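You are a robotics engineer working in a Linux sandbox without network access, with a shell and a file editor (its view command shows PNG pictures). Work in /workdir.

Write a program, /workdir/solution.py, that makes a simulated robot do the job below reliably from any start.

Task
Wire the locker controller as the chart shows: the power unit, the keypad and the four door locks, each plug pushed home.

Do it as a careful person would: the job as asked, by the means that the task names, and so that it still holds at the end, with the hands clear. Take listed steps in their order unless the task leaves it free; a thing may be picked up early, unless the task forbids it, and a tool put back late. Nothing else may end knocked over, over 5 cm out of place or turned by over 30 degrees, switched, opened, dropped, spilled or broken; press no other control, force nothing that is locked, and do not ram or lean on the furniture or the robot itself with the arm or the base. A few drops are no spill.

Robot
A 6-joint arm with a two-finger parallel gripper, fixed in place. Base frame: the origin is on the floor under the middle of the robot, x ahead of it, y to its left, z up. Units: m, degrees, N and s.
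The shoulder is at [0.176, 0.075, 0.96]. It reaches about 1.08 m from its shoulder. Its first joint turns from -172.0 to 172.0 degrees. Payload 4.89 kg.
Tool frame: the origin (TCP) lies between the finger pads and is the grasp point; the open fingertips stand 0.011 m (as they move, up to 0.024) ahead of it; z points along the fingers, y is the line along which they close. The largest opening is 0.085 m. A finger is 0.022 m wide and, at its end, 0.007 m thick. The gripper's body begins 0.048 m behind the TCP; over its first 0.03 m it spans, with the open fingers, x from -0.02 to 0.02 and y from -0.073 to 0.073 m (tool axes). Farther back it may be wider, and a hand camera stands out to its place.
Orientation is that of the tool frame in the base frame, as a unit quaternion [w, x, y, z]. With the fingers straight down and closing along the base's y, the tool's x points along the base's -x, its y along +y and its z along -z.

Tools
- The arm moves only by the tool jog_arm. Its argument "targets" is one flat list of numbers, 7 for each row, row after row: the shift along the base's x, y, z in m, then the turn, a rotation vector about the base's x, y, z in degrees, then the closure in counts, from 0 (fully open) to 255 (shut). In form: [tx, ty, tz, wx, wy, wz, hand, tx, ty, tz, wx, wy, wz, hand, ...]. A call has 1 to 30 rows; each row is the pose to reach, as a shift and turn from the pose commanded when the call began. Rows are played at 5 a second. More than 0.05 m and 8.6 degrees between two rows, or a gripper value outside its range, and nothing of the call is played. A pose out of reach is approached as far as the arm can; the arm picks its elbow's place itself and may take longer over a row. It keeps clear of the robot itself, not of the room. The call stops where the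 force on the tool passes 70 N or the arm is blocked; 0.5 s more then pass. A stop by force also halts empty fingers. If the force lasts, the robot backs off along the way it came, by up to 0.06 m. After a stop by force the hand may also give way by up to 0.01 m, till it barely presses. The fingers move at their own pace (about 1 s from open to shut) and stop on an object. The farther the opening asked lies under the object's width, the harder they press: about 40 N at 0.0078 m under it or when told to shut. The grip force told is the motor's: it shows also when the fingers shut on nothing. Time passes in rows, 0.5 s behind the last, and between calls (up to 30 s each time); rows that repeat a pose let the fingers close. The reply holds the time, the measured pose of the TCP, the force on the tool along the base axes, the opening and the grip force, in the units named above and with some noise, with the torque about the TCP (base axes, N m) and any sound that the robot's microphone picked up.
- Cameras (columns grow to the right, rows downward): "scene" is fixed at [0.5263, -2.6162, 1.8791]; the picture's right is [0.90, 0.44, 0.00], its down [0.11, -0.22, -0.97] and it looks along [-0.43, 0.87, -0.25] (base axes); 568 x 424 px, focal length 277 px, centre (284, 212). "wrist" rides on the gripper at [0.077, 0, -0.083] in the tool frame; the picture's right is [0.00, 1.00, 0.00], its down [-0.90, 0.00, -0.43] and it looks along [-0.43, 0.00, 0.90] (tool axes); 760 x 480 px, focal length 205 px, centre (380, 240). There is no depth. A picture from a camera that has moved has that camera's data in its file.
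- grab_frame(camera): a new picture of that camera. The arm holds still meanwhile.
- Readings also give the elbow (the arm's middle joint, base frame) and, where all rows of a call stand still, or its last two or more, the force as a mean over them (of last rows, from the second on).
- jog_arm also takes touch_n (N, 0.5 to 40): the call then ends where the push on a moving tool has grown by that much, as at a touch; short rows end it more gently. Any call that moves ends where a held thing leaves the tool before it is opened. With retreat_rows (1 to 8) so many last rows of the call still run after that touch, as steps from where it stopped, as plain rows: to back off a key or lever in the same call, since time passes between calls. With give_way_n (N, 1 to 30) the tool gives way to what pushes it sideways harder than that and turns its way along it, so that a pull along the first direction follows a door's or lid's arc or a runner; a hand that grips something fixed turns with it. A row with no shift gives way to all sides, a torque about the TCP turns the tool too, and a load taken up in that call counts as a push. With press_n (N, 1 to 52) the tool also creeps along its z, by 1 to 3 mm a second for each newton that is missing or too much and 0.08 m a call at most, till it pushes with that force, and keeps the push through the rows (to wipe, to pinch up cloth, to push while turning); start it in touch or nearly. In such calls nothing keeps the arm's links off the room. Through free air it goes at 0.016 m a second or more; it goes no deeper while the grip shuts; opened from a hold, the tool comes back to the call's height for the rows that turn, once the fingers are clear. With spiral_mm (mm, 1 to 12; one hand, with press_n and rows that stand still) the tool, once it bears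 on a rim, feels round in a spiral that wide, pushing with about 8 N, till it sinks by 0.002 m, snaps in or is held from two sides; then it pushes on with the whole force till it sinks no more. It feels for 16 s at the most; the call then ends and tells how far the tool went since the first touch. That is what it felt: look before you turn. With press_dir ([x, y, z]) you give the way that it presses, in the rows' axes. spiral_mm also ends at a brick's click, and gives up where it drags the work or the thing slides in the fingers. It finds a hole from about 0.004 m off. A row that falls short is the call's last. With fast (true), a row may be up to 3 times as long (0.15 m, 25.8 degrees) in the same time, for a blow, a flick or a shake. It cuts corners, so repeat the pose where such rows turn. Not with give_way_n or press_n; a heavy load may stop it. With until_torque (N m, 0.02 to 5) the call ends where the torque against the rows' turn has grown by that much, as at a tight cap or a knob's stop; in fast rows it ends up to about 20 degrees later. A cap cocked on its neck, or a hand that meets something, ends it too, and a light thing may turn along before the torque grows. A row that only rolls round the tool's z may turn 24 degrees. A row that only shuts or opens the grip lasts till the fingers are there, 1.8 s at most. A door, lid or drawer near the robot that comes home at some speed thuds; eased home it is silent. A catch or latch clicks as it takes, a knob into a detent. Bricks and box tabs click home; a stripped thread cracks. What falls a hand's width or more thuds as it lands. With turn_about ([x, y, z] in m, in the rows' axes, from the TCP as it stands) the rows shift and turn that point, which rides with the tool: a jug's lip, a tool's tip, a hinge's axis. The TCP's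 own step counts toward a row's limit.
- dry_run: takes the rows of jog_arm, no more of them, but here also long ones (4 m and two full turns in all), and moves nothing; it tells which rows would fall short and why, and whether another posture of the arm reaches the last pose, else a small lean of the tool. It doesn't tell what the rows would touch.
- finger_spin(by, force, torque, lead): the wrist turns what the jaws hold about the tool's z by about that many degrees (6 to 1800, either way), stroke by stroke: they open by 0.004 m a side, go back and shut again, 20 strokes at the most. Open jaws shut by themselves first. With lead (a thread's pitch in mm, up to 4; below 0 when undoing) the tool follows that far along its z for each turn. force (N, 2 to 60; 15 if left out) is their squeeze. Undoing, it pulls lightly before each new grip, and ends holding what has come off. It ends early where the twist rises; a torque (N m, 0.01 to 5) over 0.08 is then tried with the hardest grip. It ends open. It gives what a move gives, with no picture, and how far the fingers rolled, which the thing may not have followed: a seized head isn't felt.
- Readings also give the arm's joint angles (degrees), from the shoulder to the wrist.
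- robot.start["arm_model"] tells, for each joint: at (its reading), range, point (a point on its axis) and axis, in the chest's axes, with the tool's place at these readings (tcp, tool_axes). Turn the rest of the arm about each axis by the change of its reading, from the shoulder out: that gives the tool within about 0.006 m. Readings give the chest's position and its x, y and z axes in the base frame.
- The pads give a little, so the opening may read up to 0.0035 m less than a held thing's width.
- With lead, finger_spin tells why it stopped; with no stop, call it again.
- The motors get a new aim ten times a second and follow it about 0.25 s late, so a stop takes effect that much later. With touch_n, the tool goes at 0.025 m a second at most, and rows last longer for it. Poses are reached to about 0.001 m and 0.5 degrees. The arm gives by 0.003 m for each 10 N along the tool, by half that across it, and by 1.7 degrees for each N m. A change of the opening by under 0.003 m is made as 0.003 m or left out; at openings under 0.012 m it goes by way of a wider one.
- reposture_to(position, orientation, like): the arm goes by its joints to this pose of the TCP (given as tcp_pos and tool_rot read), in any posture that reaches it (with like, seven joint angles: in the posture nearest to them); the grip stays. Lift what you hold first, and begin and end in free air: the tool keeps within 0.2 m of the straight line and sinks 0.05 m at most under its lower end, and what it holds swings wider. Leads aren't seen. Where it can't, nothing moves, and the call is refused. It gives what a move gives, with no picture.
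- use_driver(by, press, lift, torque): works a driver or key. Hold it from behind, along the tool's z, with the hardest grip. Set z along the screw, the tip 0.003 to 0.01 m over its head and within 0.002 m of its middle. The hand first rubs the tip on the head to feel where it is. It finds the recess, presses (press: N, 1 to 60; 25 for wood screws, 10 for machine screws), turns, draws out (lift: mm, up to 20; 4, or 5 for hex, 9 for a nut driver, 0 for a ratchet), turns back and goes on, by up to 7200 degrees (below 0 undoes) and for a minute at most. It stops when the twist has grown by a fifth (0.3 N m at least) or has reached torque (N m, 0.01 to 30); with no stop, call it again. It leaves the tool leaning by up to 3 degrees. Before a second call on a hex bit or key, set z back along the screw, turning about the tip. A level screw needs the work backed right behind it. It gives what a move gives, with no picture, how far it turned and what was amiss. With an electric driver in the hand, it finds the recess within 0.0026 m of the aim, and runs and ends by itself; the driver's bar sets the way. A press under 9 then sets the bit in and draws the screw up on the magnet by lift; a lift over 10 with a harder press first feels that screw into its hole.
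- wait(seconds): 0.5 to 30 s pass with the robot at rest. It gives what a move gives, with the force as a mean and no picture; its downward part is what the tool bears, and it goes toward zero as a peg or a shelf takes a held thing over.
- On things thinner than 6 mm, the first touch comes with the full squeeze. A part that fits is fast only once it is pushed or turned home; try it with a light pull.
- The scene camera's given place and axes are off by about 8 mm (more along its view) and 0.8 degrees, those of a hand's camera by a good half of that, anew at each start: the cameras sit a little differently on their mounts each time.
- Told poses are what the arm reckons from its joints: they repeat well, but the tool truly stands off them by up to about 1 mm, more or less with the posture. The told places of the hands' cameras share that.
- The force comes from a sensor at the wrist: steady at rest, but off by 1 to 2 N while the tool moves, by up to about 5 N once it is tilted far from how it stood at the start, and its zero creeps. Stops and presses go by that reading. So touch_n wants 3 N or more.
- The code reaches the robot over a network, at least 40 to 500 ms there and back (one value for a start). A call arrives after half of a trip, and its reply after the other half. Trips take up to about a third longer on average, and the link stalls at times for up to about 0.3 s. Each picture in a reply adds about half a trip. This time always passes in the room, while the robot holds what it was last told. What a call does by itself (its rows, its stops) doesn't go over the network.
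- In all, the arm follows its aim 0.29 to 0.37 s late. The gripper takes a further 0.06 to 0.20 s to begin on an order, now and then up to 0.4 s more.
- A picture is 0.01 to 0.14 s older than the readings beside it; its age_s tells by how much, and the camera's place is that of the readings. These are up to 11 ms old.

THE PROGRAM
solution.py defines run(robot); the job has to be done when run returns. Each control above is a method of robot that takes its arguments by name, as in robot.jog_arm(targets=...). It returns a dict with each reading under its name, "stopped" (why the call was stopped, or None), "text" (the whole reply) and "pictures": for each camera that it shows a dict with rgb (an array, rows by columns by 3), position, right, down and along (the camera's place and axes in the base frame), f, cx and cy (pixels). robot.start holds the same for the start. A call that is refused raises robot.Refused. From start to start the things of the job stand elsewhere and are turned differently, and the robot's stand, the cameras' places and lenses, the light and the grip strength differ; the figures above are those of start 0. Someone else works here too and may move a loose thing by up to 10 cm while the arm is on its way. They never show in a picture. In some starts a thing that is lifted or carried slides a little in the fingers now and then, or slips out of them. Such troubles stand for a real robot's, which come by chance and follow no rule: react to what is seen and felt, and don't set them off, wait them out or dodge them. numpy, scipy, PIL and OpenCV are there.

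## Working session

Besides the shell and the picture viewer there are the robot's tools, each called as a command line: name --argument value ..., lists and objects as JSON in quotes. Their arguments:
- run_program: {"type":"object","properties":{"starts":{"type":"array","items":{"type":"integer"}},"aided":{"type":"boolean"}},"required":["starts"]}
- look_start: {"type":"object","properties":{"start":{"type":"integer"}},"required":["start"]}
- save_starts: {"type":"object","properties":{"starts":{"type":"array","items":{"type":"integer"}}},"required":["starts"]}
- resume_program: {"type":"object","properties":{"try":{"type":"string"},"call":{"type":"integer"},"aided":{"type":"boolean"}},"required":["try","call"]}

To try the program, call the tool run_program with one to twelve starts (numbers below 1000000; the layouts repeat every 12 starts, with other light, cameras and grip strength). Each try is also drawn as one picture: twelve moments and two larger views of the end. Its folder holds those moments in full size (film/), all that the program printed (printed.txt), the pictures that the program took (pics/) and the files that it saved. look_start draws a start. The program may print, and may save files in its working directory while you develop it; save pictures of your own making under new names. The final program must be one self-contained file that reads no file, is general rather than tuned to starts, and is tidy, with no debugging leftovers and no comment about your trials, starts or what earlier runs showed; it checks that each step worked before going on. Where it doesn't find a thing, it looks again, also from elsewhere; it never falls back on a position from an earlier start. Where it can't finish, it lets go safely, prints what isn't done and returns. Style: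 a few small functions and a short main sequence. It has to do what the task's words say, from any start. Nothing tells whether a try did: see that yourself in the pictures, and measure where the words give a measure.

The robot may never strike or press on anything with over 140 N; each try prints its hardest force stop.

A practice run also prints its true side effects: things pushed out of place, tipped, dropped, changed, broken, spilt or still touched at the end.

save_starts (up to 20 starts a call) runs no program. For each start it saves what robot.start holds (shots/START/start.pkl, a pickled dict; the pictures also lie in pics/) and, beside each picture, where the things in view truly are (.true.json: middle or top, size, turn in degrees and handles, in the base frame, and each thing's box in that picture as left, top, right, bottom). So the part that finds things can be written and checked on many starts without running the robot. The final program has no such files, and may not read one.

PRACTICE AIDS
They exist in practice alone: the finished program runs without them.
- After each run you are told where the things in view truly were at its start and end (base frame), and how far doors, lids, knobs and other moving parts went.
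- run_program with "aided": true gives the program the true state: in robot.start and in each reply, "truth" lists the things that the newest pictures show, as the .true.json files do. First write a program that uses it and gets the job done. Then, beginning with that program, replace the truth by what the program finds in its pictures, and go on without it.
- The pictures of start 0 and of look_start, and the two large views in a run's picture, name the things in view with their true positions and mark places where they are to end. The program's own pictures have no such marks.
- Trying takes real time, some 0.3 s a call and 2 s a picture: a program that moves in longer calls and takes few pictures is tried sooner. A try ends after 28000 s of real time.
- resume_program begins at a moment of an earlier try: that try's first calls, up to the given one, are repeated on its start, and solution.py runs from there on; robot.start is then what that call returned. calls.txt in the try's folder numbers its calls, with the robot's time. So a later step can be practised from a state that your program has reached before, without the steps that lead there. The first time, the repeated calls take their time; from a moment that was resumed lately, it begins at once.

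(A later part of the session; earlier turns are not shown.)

run_program --starts '[200,201,202,203,204,205,206,207,208,209,210,211]' --aided false

```text
start 200: the program ran to its end; ended at 844 s after 408 calls; force stops 0; side effects: none; picture: runs/035_start200/film.png
truly, at the start (base frame, m): black lead middle [0.819, -0.228, 0.743]; black plug middle [0.695, -0.366, 0.747], turned 138.0 degrees; white lead middle [0.411, -0.606, 0.743]; white plug middle [0.568, -0.507, 0.747], turned -58.0 degrees; white plug middle [0.253, -0.702, 0.747], turned 122.0 degrees; red lead middle [0.72, -0.297, 0.743]; red plug middle [0.592, -0.435, 0.747], turned 138.0 degrees; yellow lead middle [0.734, -0.114, 0.743]; yellow plug middle [0.871, 0.014, 0.747], turned -47.0 degrees; yellow plug middle [0.596, -0.24, 0.747], turned 133.0 degrees; green lead middle [0.39, -0.474, 0.744]; green plug middle [0.477, -0.307, 0.747], turned -25.0 degrees; green plug middle [0.272, -0.617, 0.747], turned 133.0 degrees; blue lead middle [0.373, -0.436, 0.743]; blue plug middle [0.538, -0.347, 0.747], turned -60.0 degrees
truly, at the end (base frame, m): white lead middle [0.403, -0.608, 0.76]; white plug middle [0.548, -0.548, 0.772], turned -135.0 degrees; white plug middle [0.343, -0.753, 0.772], turned -136.0 degrees; red lead middle [0.607, -0.378, 0.755]; red plug middle [0.578, -0.521, 0.772], turned -135.0 degrees; green lead middle [0.461, -0.528, 0.757]; green plug middle [0.606, -0.493, 0.772], turned -135.0 degrees; green plug middle [0.426, -0.674, 0.772], turned -135.0 degrees; blue lead middle [0.518, -0.465, 0.757]; blue plug middle [0.49, -0.61, 0.772], turned -135.0 degrees; wiring chart middle [0.779, -0.718, 0.873], turned -147.0 degrees
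All twelve plugs are home.

start 201: the program ran to its end; ended at 943 s after 448 calls; force stops 0; side effects: none; picture: runs/035_start201/film.png
truly, at the start (base frame, m): black lead middle [0.542, 0.259, 0.744]; black plug middle [0.398, 0.375, 0.747], turned 51.0 degrees; black plug middle [0.684, 0.139, 0.747], turned -129.0 degrees; white plug middle [0.726, 0.072, 0.747], turned 49.0 degrees; red lead middle [0.582, 0.206, 0.743]; red plug middle [0.487, 0.368, 0.747], turned 30.0 degrees; yellow lead middle [0.444, 0.239, 0.743]; yellow plug middle [0.295, 0.353, 0.747], turned 52.0 degrees; yellow plug middle [0.592, 0.124, 0.747], turned -128.0 degrees; green plug middle [0.802, 0.035, 0.747], turned 26.0 degrees; blue lead middle [0.771, -0.098, 0.743]; blue plug middle [0.622, 0.015, 0.747], turned 53.0 degrees
truly, at the end (base frame, m): black plug middle [0.69, 0.195, 0.772], turned -46.0 degrees; white lead middle [0.888, -0.092, 0.76]; white plug middle [0.831, 0.053, 0.772], turned -44.0 degrees; white plug middle [1.036, -0.152, 0.772], turned -46.0 degrees; red lead middle [0.66, 0.112, 0.755]; red plug middle [0.804, 0.083, 0.772], turned -46.0 degrees; yellow lead middle [0.601, 0.174, 0.759]; yellow plug middle [0.748, 0.14, 0.772], turned -45.0 degrees; green lead middle [0.814, -0.034, 0.756]; green plug middle [0.776, 0.111, 0.772], turned -46.0 degrees; green plug middle [0.956, -0.069, 0.772], turned -45.0 degrees; blue lead middle [0.748, 0.022, 0.761]; blue plug middle [0.72, 0.168, 0.772], turned -44.0 degrees; blue plug middle [0.893, -0.005, 0.772], turned -45.0 degrees
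All twelve plugs are home.

start 202: the program ran to its end; ended at 805 s after 404 calls; force stops 0; side effects: none; picture: runs/035_start202/film.png
truly, at the start (base frame, m): black lead middle [0.549, 0.37, 0.743]; black plug middle [0.42, 0.503, 0.747], turned 44.0 degrees; black plug middle [0.677, 0.235, 0.747], turned -136.0 degrees; white lead middle [0.842, -0.005, 0.743]; white plug middle [0.722, 0.135, 0.747], turned 40.0 degrees; red lead middle [0.492, 0.305, 0.743]; red plug middle [0.359, 0.438, 0.747], turned 45.0 degrees; red plug middle [0.623, 0.172, 0.747], turned -135.0 degrees; yellow lead middle [0.401, 0.214, 0.743]; yellow plug middle [0.271, 0.35, 0.747], turned 43.0 degrees; yellow plug middle [0.528, 0.077, 0.747], turned -137.0 degrees; green plug middle [0.736, -0.008, 0.747], turned 57.0 degrees; blue lead middle [0.816, -0.072, 0.743]; blue plug middle [0.707, 0.08, 0.747], turned 35.0 degrees; blue plug middle [0.924, -0.226, 0.747], turned -145.0 degrees
truly, at the end (base frame, m): black plug middle [0.69, 0.266, 0.772], turned -45.0 degrees; white lead middle [0.894, -0.02, 0.757]; white plug middle [0.831, 0.124, 0.772], turned -44.0 degrees; white plug middle [1.036, -0.081, 0.772], turned -45.0 degrees; red lead middle [0.603, 0.245, 0.755]; red plug middle [0.748, 0.21, 0.772], turned -45.0 degrees; yellow lead middle [0.66, 0.182, 0.758]; yellow plug middle [0.804, 0.154, 0.772], turned -45.0 degrees; green lead middle [0.826, 0.069, 0.757]; green plug middle [0.776, 0.182, 0.772], turned -45.0 degrees; green plug middle [0.956, 0.002, 0.772], turned -45.0 degrees; blue lead middle [0.748, 0.095, 0.756]; blue plug middle [0.72, 0.239, 0.772], turned -45.0 degrees; blue plug middle [0.893, 0.065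, 0.772], turned -45.0 degrees
All twelve plugs are home.

start 203: the program ran to its end; ended at 991 s after 399 calls; force stops 0; side effects: none; picture: runs/035_start203/film.png
truly, at the start (base frame, m): black lead middle [0.602, 0.292, 0.743]; black plug middle [0.466, 0.419, 0.747], turned 47.0 degrees; black plug middle [0.737, 0.165, 0.747], turned -133.0 degrees; white lead middle [0.79, 0.043, 0.743]; white plug middle [0.651, 0.165, 0.747], turned 48.0 degrees; red lead middle [0.427, 0.344, 0.743]; red plug middle [0.526, 0.186, 0.747], turned -148.0 degrees; yellow lead middle [0.446, 0.148, 0.743]; yellow plug middle [0.316, 0.283, 0.747], turned 44.0 degrees; yellow plug middle [0.574, 0.011, 0.747], turned -136.0 degrees; green lead middle [0.909, -0.073, 0.743]; green plug middle [0.754, 0.032, 0.747], turned 57.0 degrees; green plug middle [1.069, -0.171, 0.747], turned -123.0 degrees; blue lead middle [0.808, -0.145, 0.743]; blue plug middle [0.671, -0.016, 0.747], turned 46.0 degrees; blue plug middle [0.942, -0.276, 0.747], turned -134.0 degrees
truly, at the end (base frame, m): white lead middle [0.856, 0.013, 0.76]; white plug middle [0.796, 0.159, 0.772], turned -44.0 degrees; white plug middle [1.001, -0.046, 0.772], turned -45.0 degrees; red plug middle [0.712, 0.246, 0.772], turned -45.0 degrees; yellow lead middle [0.624, 0.217, 0.759]; yellow plug middle [0.769, 0.189, 0.772], turned -45.0 degrees; green lead middle [0.776, 0.071, 0.756]; green plug middle [0.741, 0.217, 0.772], turned -45.0 degrees; green plug middle [0.921, 0.037, 0.772], turned -45.0 degrees; blue lead middle [0.713, 0.13, 0.757]; blue plug middle [0.857, 0.101, 0.772], turned -45.0 degrees; wiring chart middle [0.917, 0.376, 0.873], turned -53.0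 degrees
All twelve plugs are home.

start 204: the program ran to its end; ended at 887 s after 446 calls; force stops 0; side effects: none; picture: runs/035_start204/film.png
truly, at the start (base frame, m): black lead middle [0.532, 0.328, 0.743]; black plug middle [0.406, 0.464, 0.747], turned 43.0 degrees; black plug middle [0.657, 0.19, 0.747], turned -137.0 degrees; white lead middle [0.9, -0.049, 0.743]; white plug middle [0.747, 0.056, 0.747], turned 55.0 degrees; white plug middle [1.052, -0.156, 0.747], turned -125.0 degrees; red lead middle [0.49, 0.295, 0.743]; red plug middle [0.368, 0.438, 0.747], turned 43.0 degrees; red plug middle [0.624, 0.164, 0.747], turned -137.0 degrees; yellow lead middle [0.639, 0.191, 0.743]; yellow plug middle [0.483, 0.295, 0.747], turned 56.0 degrees; yellow plug middle [0.794, 0.085, 0.747], turned -124.0 degrees; green lead middle [0.755, -0.088, 0.745]; green plug middle [0.641, 0.061, 0.747], turned 34.0 degrees; green plug middle [0.852, -0.249, 0.747], turned -146.0 degrees; blue lead middle [0.85, -0.154, 0.743]
truly, at the end (base frame, m): black lead middle [0.583, 0.293, 0.759]; black plug middle [0.725, 0.23, 0.772], turned -46.0 degrees; white lead middle [0.926, -0.057, 0.76]; white plug middle [0.867, 0.088, 0.772], turned -44.0 degrees; white plug middle [1.071, -0.116, 0.772], turned -46.0 degrees; red lead middle [0.636, 0.21, 0.759]; red plug middle [0.783, 0.175, 0.772], turned -45.0 degrees; yellow lead middle [0.695, 0.148, 0.755]; yellow plug middle [0.84, 0.118, 0.772], turned -45.0 degrees; green lead middle [0.784, 0.058, 0.759]; green plug middle [0.755, 0.203, 0.772], turned -45.0 degrees; green plug middle [0.928, 0.03, 0.772], turned -45.0 degrees; blue lead middle [0.845, 0.001, 0.759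]; blue plug middle [0.812, 0.146, 0.772], turned -45.0 degrees; blue plug middle [0.991, -0.034, 0.772], turned -46.0 degrees; wiring chart middle [1.027, 0.341, 0.873], turned -36.0 degrees
All twelve plugs are home.

start 205: the program ran to its end; ended at 840 s after 409 calls; force stops 0; side effects: none; picture: runs/035_start205/film.png
truly, at the start (base frame, m): black lead middle [0.568, 0.297, 0.743]; black plug middle [0.422, 0.412, 0.747], turned 51.0 degrees; black plug middle [0.712, 0.18, 0.747], turned -129.0 degrees; white lead middle [0.89, -0.011, 0.743]; white plug middle [0.787, 0.143, 0.747], turned 33.0 degrees; white plug middle [0.991, -0.167, 0.747], turned -147.0 degrees; red lead middle [0.484, 0.278, 0.743]; red plug middle [0.361, 0.421, 0.747], turned 41.0 degrees; red plug middle [0.605, 0.135, 0.747], turned -139.0 degrees; yellow lead middle [0.491, 0.154, 0.743]; yellow plug middle [0.361, 0.289, 0.747], turned 44.0 degrees; yellow plug middle [0.62, 0.018, 0.747], turned -136.0 degrees; green lead middle [0.876, -0.078, 0.743]; green plug middle [0.771, 0.077, 0.747], turned 34.0 degrees; green plug middle [0.979, -0.235, 0.747], turned -146.0 degrees; blue lead middle [0.903, -0.168, 0.743]
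truly, at the end (base frame, m): black lead middle [0.58, 0.29, 0.76]; black plug middle [0.725, 0.23, 0.772], turned -46.0 degrees; white lead middle [0.926, -0.057, 0.76]; white plug middle [0.867, 0.088, 0.772], turned -44.0 degrees; white plug middle [1.071, -0.116, 0.772], turned -47.0 degrees; red lead middle [0.638, 0.209, 0.758]; red plug middle [0.783, 0.175, 0.772], turned -45.0 degrees; yellow lead middle [0.695, 0.147, 0.759]; yellow plug middle [0.84, 0.118, 0.772], turned -45.0 degrees; green lead middle [0.785, 0.059, 0.754]; green plug middle [0.755, 0.203, 0.772], turned -45.0 degrees; green plug middle [0.928, 0.03, 0.772], turned -45.0 degrees; blue lead middle [0.846, 0.001, 0.756]; blue plug middle [0.812, 0.146, 0.772], turned -45.0 degrees; blue plug middle [0.992, -0.034, 0.772], turned -45.0 degrees; wiring chart middle [1.024, 0.304, 0.873], turned -43.0 degrees
All twelve plugs are home.

start 206: the program ran to its end; ended at 823 s after 390 calls; force stops 0; side effects: none; picture: runs/035_start206/film.png
truly, at the start (base frame, m): black lead middle [0.645, 0.34, 0.743]; black plug middle [0.52, 0.477, 0.747], turned 42.0 degrees; black plug middle [0.768, 0.201, 0.747], turned -138.0 degrees; red lead middle [0.513, 0.277, 0.743]; red plug middle [0.377, 0.407, 0.747], turned 46.0 degrees; yellow lead middle [0.422, 0.33, 0.743]; yellow plug middle [0.301, 0.474, 0.747], turned 43.0 degrees; yellow plug middle [0.558, 0.2, 0.747], turned -137.0 degrees; green plug middle [0.704, 0.166, 0.747], turned 40.0 degrees
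truly, at the end (base frame, m): black lead middle [0.58, 0.36, 0.761]; black plug middle [0.725, 0.301, 0.772], turned -45.0 degrees; white lead middle [0.926, 0.014, 0.761]; white plug middle [0.867, 0.159, 0.772], turned -45.0 degrees; white plug middle [1.071, -0.046, 0.772], turned -46.0 degrees; red lead middle [0.696, 0.218, 0.757]; red plug middle [0.84, 0.189, 0.772], turned -45.0 degrees; yellow lead middle [0.637, 0.28, 0.759]; yellow plug middle [0.783, 0.246, 0.772], turned -45.0 degrees; green lead middle [0.782, 0.127, 0.755]; green plug middle [0.755, 0.274, 0.772], turned -45.0 degrees; green plug middle [0.928, 0.101, 0.772], turned -45.0 degrees; blue lead middle [0.845, 0.072, 0.76]; blue plug middle [0.811, 0.217, 0.772], turned -45.0 degrees; blue plug middle [0.992, 0.037, 0.772], turned -46.0 degrees; wiring chart middle [1.058, 0.383, 0.873], turned -39.0 degrees
All twelve plugs are home.

start 207: the program ran to its end; ended at 1051 s after 502 calls; force stops 0; side effects: none; picture: runs/035_start207/film.png
truly, at the start (base frame, m): black lead middle [0.607, 0.348, 0.743]; black plug middle [0.498, 0.497, 0.747], turned 36.0 degrees; black plug middle [0.715, 0.196, 0.747], turned -144.0 degrees; white lead middle [0.858, 0.116, 0.743]; white plug middle [0.728, 0.248, 0.747], turned 44.0 degrees; red lead middle [0.536, 0.273, 0.743]; red plug middle [0.426, 0.425, 0.747], turned 35.0 degrees; red plug middle [0.643, 0.119, 0.747], turned -145.0 degrees; yellow lead middle [0.465, 0.325, 0.743]; yellow plug middle [0.373, 0.488, 0.747], turned 31.0 degrees; yellow plug middle [0.566, 0.167, 0.747], turned -149.0 degrees; green plug middle [0.799, 0.12, 0.747], turned 35.0 degrees; blue lead middle [0.883, -0.107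, 0.743]; wiring chart middle [0.887, 0.504, 0.873], turned -34.0 degrees
truly, at the end (base frame, m): black lead middle [0.58, 0.36, 0.76]; black plug middle [0.725, 0.301, 0.772], turned -46.0 degrees; white lead middle [0.927, 0.014, 0.76]; white plug middle [0.867, 0.159, 0.772], turned -45.0 degrees; white plug middle [1.072, -0.046, 0.772], turned -45.0 degrees; red lead middle [0.696, 0.218, 0.757]; red plug middle [0.84, 0.189, 0.772], turned -45.0 degrees; yellow lead middle [0.637, 0.281, 0.756]; yellow plug middle [0.783, 0.246, 0.772], turned -45.0 degrees; green lead middle [0.787, 0.128, 0.755]; green plug middle [0.755, 0.274, 0.772], turned -45.0 degrees; green plug middle [0.928, 0.101, 0.772], turned -45.0 degrees; blue lead middle [0.845, 0.071, 0.76]; blue plug middle [0.812, 0.217, 0.772], turned -45.0 degrees; blue plug middle [0.992, 0.037, 0.772], turned -45.0 degrees
All twelve plugs are home.

start 208: the program ran to its end; ended at 1037 s after 488 calls; force stops 0; side effects: none; picture: runs/035_start208/film.png
truly, at the start (base frame, m): black lead middle [0.603, 0.325, 0.743]; black plug middle [0.467, 0.452, 0.747], turned 47.0 degrees; black plug middle [0.737, 0.197, 0.747], turned -133.0 degrees; white lead middle [0.917, -0.001, 0.743]; white plug middle [0.781, 0.126, 0.747], turned 46.0 degrees; red lead middle [0.561, 0.221, 0.743]; red plug middle [0.399, 0.317, 0.747], turned 59.0 degrees; red plug middle [0.72, 0.123, 0.747], turned -121.0 degrees; yellow lead middle [0.406, 0.292, 0.743]; yellow plug middle [0.302, 0.448, 0.747], turned 35.0 degrees; yellow plug middle [0.519, 0.142, 0.747], turned -145.0 degrees; green lead middle [0.806, 0.059, 0.743]; green plug middle [0.663, 0.18, 0.747],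 turned 50.0 degrees; blue lead middle [0.883, -0.155, 0.743]; blue plug middle [0.733, -0.042, 0.747], turned 53.0 degrees
truly, at the end (base frame, m): black plug middle [0.69, 0.266, 0.772], turned -45.0 degrees; white lead middle [0.891, -0.021, 0.76]; white plug middle [0.831, 0.124, 0.772], turned -44.0 degrees; white plug middle [1.036, -0.081, 0.772], turned -46.0 degrees; red lead middle [0.66, 0.183, 0.756]; red plug middle [0.804, 0.154, 0.772], turned -46.0 degrees; yellow lead middle [0.601, 0.245, 0.759]; yellow plug middle [0.748, 0.21, 0.772], turned -45.0 degrees; green lead middle [0.749, 0.094, 0.755]; green plug middle [0.72, 0.239, 0.772], turned -45.0 degrees; green plug middle [0.893, 0.065, 0.772], turned -45.0 degrees; blue lead middle [0.81, 0.036, 0.759]; blue plug middle [0.776, 0.182, 0.772], turned -45.0 degrees; blue plug middle [0.956, 0.002, 0.772], turned -45.0 degrees
All twelve plugs are home.

start 209: the program ran to its end; ended at 830 s after 402 calls; force stops 0; side effects: none; picture: runs/035_start209/film.png
truly, at the start (base frame, m): black lead middle [0.577, 0.275, 0.743]; black plug middle [0.434, 0.392, 0.747], turned 50.0 degrees; black plug middle [0.72, 0.155, 0.747], turned -130.0 degrees; white lead middle [0.784, 0.062, 0.743]; white plug middle [0.63, 0.16, 0.747], turned 62.0 degrees; white plug middle [0.934, -0.045, 0.747], turned -125.0 degrees; red lead middle [0.418, 0.283, 0.743]; red plug middle [0.555, 0.156, 0.747], turned -133.0 degrees; yellow lead middle [0.393, 0.217, 0.743]; yellow plug middle [0.267, 0.356, 0.747], turned 42.0 degrees; yellow plug middle [0.517, 0.077, 0.747], turned -138.0 degrees; green lead middle [0.857, -0.027, 0.743]; green plug middle [0.7, 0.067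, 0.747], turned 65.0 degrees; green plug middle [1.012, -0.128, 0.747], turned -122.0 degrees; blue lead middle [0.663, -0.018, 0.743]; blue plug middle [0.539, 0.123, 0.747], turned 41.0 degrees
truly, at the end (base frame, m): white lead middle [0.856, 0.014, 0.76]; white plug middle [0.796, 0.159, 0.772], turned -45.0 degrees; white plug middle [1.001, -0.046, 0.772], turned -46.0 degrees; red plug middle [0.712, 0.246, 0.772], turned -45.0 degrees; yellow lead middle [0.624, 0.217, 0.759]; yellow plug middle [0.769, 0.189, 0.772], turned -45.0 degrees; green lead middle [0.776, 0.072, 0.756]; green plug middle [0.741, 0.217, 0.772], turned -45.0 degrees; green plug middle [0.921, 0.037, 0.772], turned -45.0 degrees; blue lead middle [0.713, 0.13, 0.757]; blue plug middle [0.857, 0.101, 0.772], turned -45.0 degrees
All twelve plugs are home.

start 210: the program ran to its end; ended at 843 s after 403 calls; force stops 0; side effects: none; picture: runs/035_start210/film.png
truly, at the start (base frame, m): black lead middle [0.554, 0.382, 0.743]; black plug middle [0.705, 0.274, 0.747], turned -125.0 degrees; white lead middle [0.785, 0.089, 0.743]; white plug middle [0.669, 0.233, 0.747], turned 38.0 degrees; white plug middle [0.899, -0.057, 0.747], turned -142.0 degrees; red lead middle [0.474, 0.288, 0.743]; red plug middle [0.337, 0.416, 0.747], turned 47.0 degrees; red plug middle [0.609, 0.158, 0.747], turned -133.0 degrees; yellow lead middle [0.394, 0.293, 0.743]; yellow plug middle [0.524, 0.158, 0.747], turned -136.0 degrees; green lead middle [0.77, 0.043, 0.743]; green plug middle [0.651, 0.188, 0.747], turned 39.0 degrees; green plug middle [0.886, -0.104, 0.747], turned -141.0 degrees; blue lead middle [0.866, -0.059, 0.743]; blue plug middle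 [0.707, 0.04, 0.747], turned 58.0 degrees; blue plug middle [1.024, -0.16, 0.747], turned -122.0 degrees
truly, at the end (base frame, m): white lead middle [0.891, 0.049, 0.76]; white plug middle [0.831, 0.194, 0.772], turned -44.0 degrees; white plug middle [1.036, -0.01, 0.772], turned -46.0 degrees; red lead middle [0.661, 0.253, 0.756]; red plug middle [0.804, 0.224, 0.772], turned -45.0 degrees; yellow lead middle [0.602, 0.316, 0.759]; yellow plug middle [0.748, 0.281, 0.772], turned -45.0 degrees; green lead middle [0.749, 0.165, 0.755]; green plug middle [0.72, 0.309, 0.772], turned -45.0 degrees; green plug middle [0.893, 0.136, 0.772], turned -45.0 degrees; blue lead middle [0.81, 0.107, 0.759]; blue plug middle [0.776, 0.253, 0.772], turned -45.0 degrees; blue plug middle [0.956, 0.072, 0.772], turned -46.0 degrees
All twelve plugs are home.

start 211: the program ran to its end; ended at 762 s after 390 calls; force stops 0; side effects: none; picture: runs/035_start211/film.png
truly, at the start (base frame, m): black lead middle [0.544, 0.385, 0.743]; black plug middle [0.66, 0.242, 0.747], turned -143.0 degrees; white lead middle [0.882, 0.095, 0.743]; white plug middle [0.764, 0.237, 0.747], turned 39.0 degrees; white plug middle [0.999, -0.049, 0.747], turned -141.0 degrees; red lead middle [0.532, 0.27, 0.743]; red plug middle [0.381, 0.383, 0.747], turned 53.0 degrees; red plug middle [0.68, 0.156, 0.747], turned -127.0 degrees; yellow lead middle [0.466, 0.391, 0.744]; yellow plug middle [0.638, 0.317, 0.748], turned -109.0 degrees; green lead middle [0.868, -0.013, 0.744]; green plug middle [0.74, 0.121, 0.747], turned 43.0 degrees; green plug middle [0.999, -0.143, 0.747], turned -136.0 degrees; blue lead middle [0.908, -0.042, 0.743]; blue plug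 middle [0.995, -0.207, 0.747], turned -152.0 degrees
truly, at the end (base frame, m): black lead middle [0.58, 0.361, 0.759]; black plug middle [0.725, 0.301, 0.772], turned -45.0 degrees; white lead middle [0.929, 0.015, 0.755]; white plug middle [0.867, 0.159, 0.772], turned -45.0 degrees; white plug middle [1.071, -0.046, 0.772], turned -46.0 degrees; red lead middle [0.696, 0.217, 0.759]; red plug middle [0.84, 0.189, 0.772], turned -45.0 degrees; yellow lead middle [0.638, 0.281, 0.756]; yellow plug middle [0.783, 0.246, 0.772], turned -45.0 degrees; green lead middle [0.784, 0.129, 0.757]; green plug middle [0.755, 0.274, 0.772], turned -44.0 degrees; green plug middle [0.928, 0.101, 0.772], turned -45.0 degrees; blue lead middle [0.846, 0.072, 0.756]; blue plug middle [0.811, 0.217, 0.772], turned -45.0 degrees; blue plug middle [0.992, 0.037, 0.772], turned -45.0 degrees; wiring chart middle [1.015, 0.388, 0.873], turned -47.0 degrees
All twelve plugs are home.
```

View /workdir/runs/035_start207/film.png

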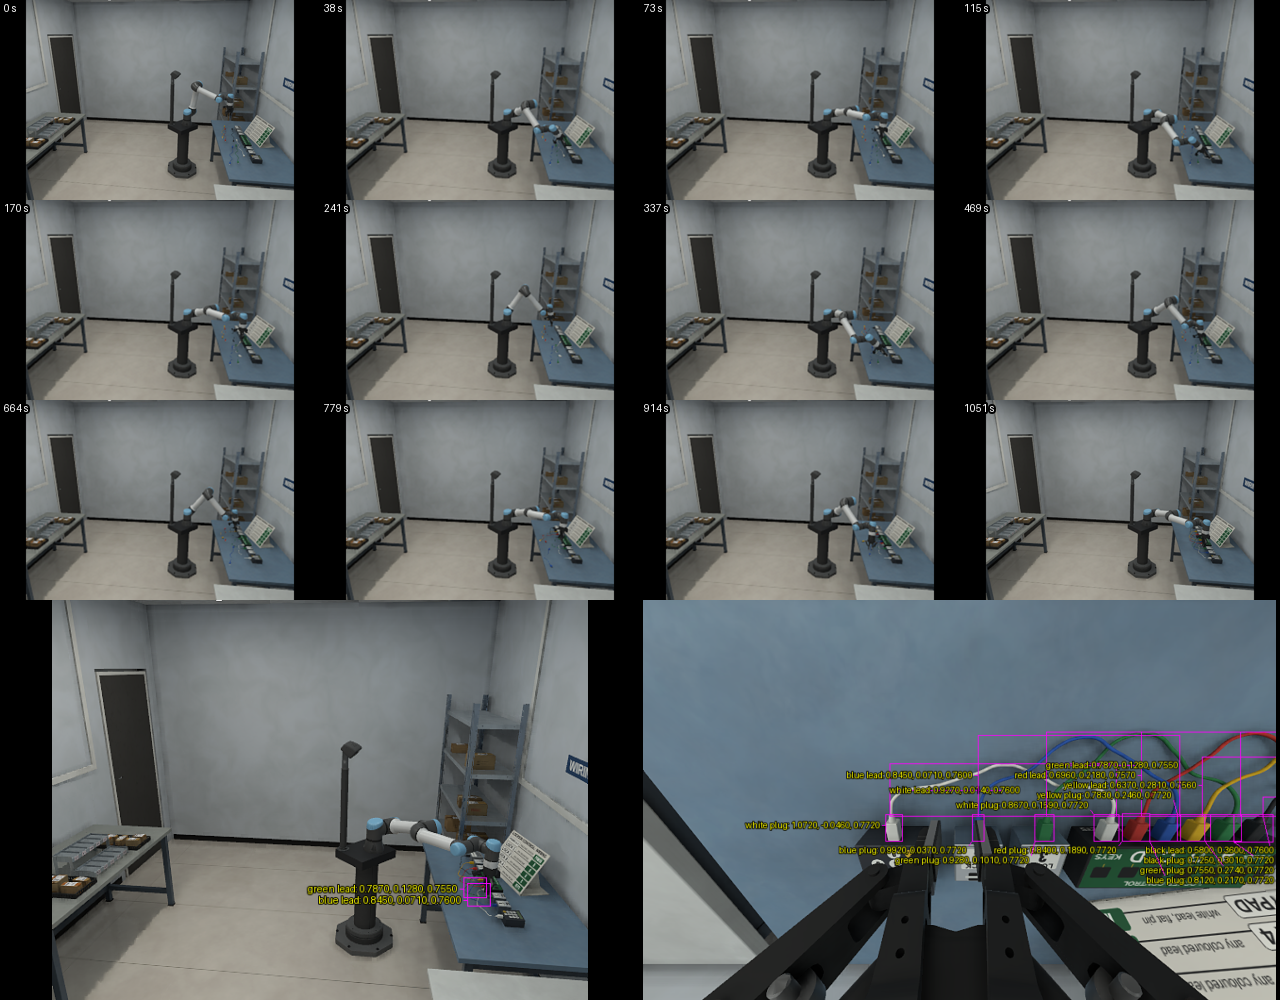

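```bash
cd /workdir; ls runs/035_start200 runs/035_start200/film; ls runs/035_start200/pics | head -20; ls runs/035_start200/pics | wc -l; ls runs/035_start200/pics | tail -30; head -30 runs/035_start200/calls.txt | cut -c1-250; tail -5 runs/035_start200/calls.txt | cut -c1-250
```

```text
runs/035_start200:
calls.txt
film
film.png
pics
printed.txt
solution.py

runs/035_start200/film:
00_0s.png
01_39s.png
02_69s.png
03_113s.png
04_144s.png
05_203s.png
06_255s.png
07_361s.png
08_448s.png
09_623s.png
10_734s.png
11_844s.png
000_scene.json
000_scene.png
000_wrist.json
000_wrist.png
002_wrist.json
002_wrist.png
005_wrist.json
005_wrist.png
007_wrist.json
007_wrist.png
009_wrist.json
009_wrist.png
013_wrist.json
013_wrist.png
015_wrist.json
015_wrist.png
018_wrist.json
018_wrist.png
020_wrist.json
020_wrist.png
226
412_wrist.json
412_wrist.png
414_wrist.json
414_wrist.png
432_wrist.json
432_wrist.png
434_wrist.json
434_wrist.png
437_wrist.json
437_wrist.png
439_wrist.json
439_wrist.png
441_wrist.json
441_wrist.png
443_wrist.json
443_wrist.png
445_wrist.json
445_wrist.png
447_wrist.json
447_wrist.png
449_wrist.json
449_wrist.png
451_wrist.json
451_wrist.png
453_wrist.json
453_wrist.png
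455_wrist.json
455_wrist.png
457_wrist.json
457_wrist.png
1 3.3 s jog_arm
2 3.5 s grab_frame
3 7.3 s jog_arm
4 7.4 s grab_frame
5 9.8 s jog_arm
6 10.0 s grab_frame
7 11.8 s jog_arm
8 11.9 s grab_frame
9 14.3 s jog_arm
10 16.0 s jog_arm
11 16.2 s grab_frame
12 18.9 s jog_arm
13 19.1 s grab_frame
14 22.0 s jog_arm
15 22.1 s grab_frame
16 25.0 s jog_arm
17 25.2 s grab_frame
18 27.9 s jog_arm
19 28.1 s grab_frame
20 30.2 s jog_arm
21 30.4 s grab_frame
22 33.1 s jog_arm
23 33.2 s grab_frame
24 35.4 s jog_arm
25 35.5 s grab_frame
26 39.1 s jog_arm
27 39.2 s grab_frame
28 42.0 s jog_arm
29 42.1 s grab_frame
30 44.3 s jog_arm
404 837.6 s grab_frame
405 839.8 s jog_arm
406 839.9 s grab_frame
407 841.9 s jog_arm
408 843.4 s jog_arm
```

```bash
cd /workdir && cat > verify.py <<'EOF'
import glob, sys, cv2, numpy as np
run = sys.argv[1]
dirs = sorted(glob.glob(f'runs/{run}_start*'))
rows = []
for d in dirs:
    P = sorted(glob.glob(d + '/pics/*_wrist.png'))
    chart = cv2.rotate(cv2.imread(P[3]), cv2.ROTATE_180)[200:480, 150:610]
    left = cv2.rotate(cv2.imread(P[-10]), cv2.ROTATE_180)[200:480, 30:730]
    right = cv2.rotate(cv2.imread(P[-3]), cv2.ROTATE_180)[200:480, 30:730]
    row = np.hstack([chart, left, right])
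    cv2.putText(row, d[-3:], (4, 22), 0, 0.8, (0, 0, 255), 2)
    rows.append(row)
for k in range(0, len(rows), 4):
    cv2.imwrite(f'pics/verify_{run}_{k//4}.png', np.vstack(rows[k:k+4]))
EOF
python3 verify.py 035; ls pics/verify_*
```

```text
pics/verify_035_0.png
pics/verify_035_1.png
pics/verify_035_2.png
```

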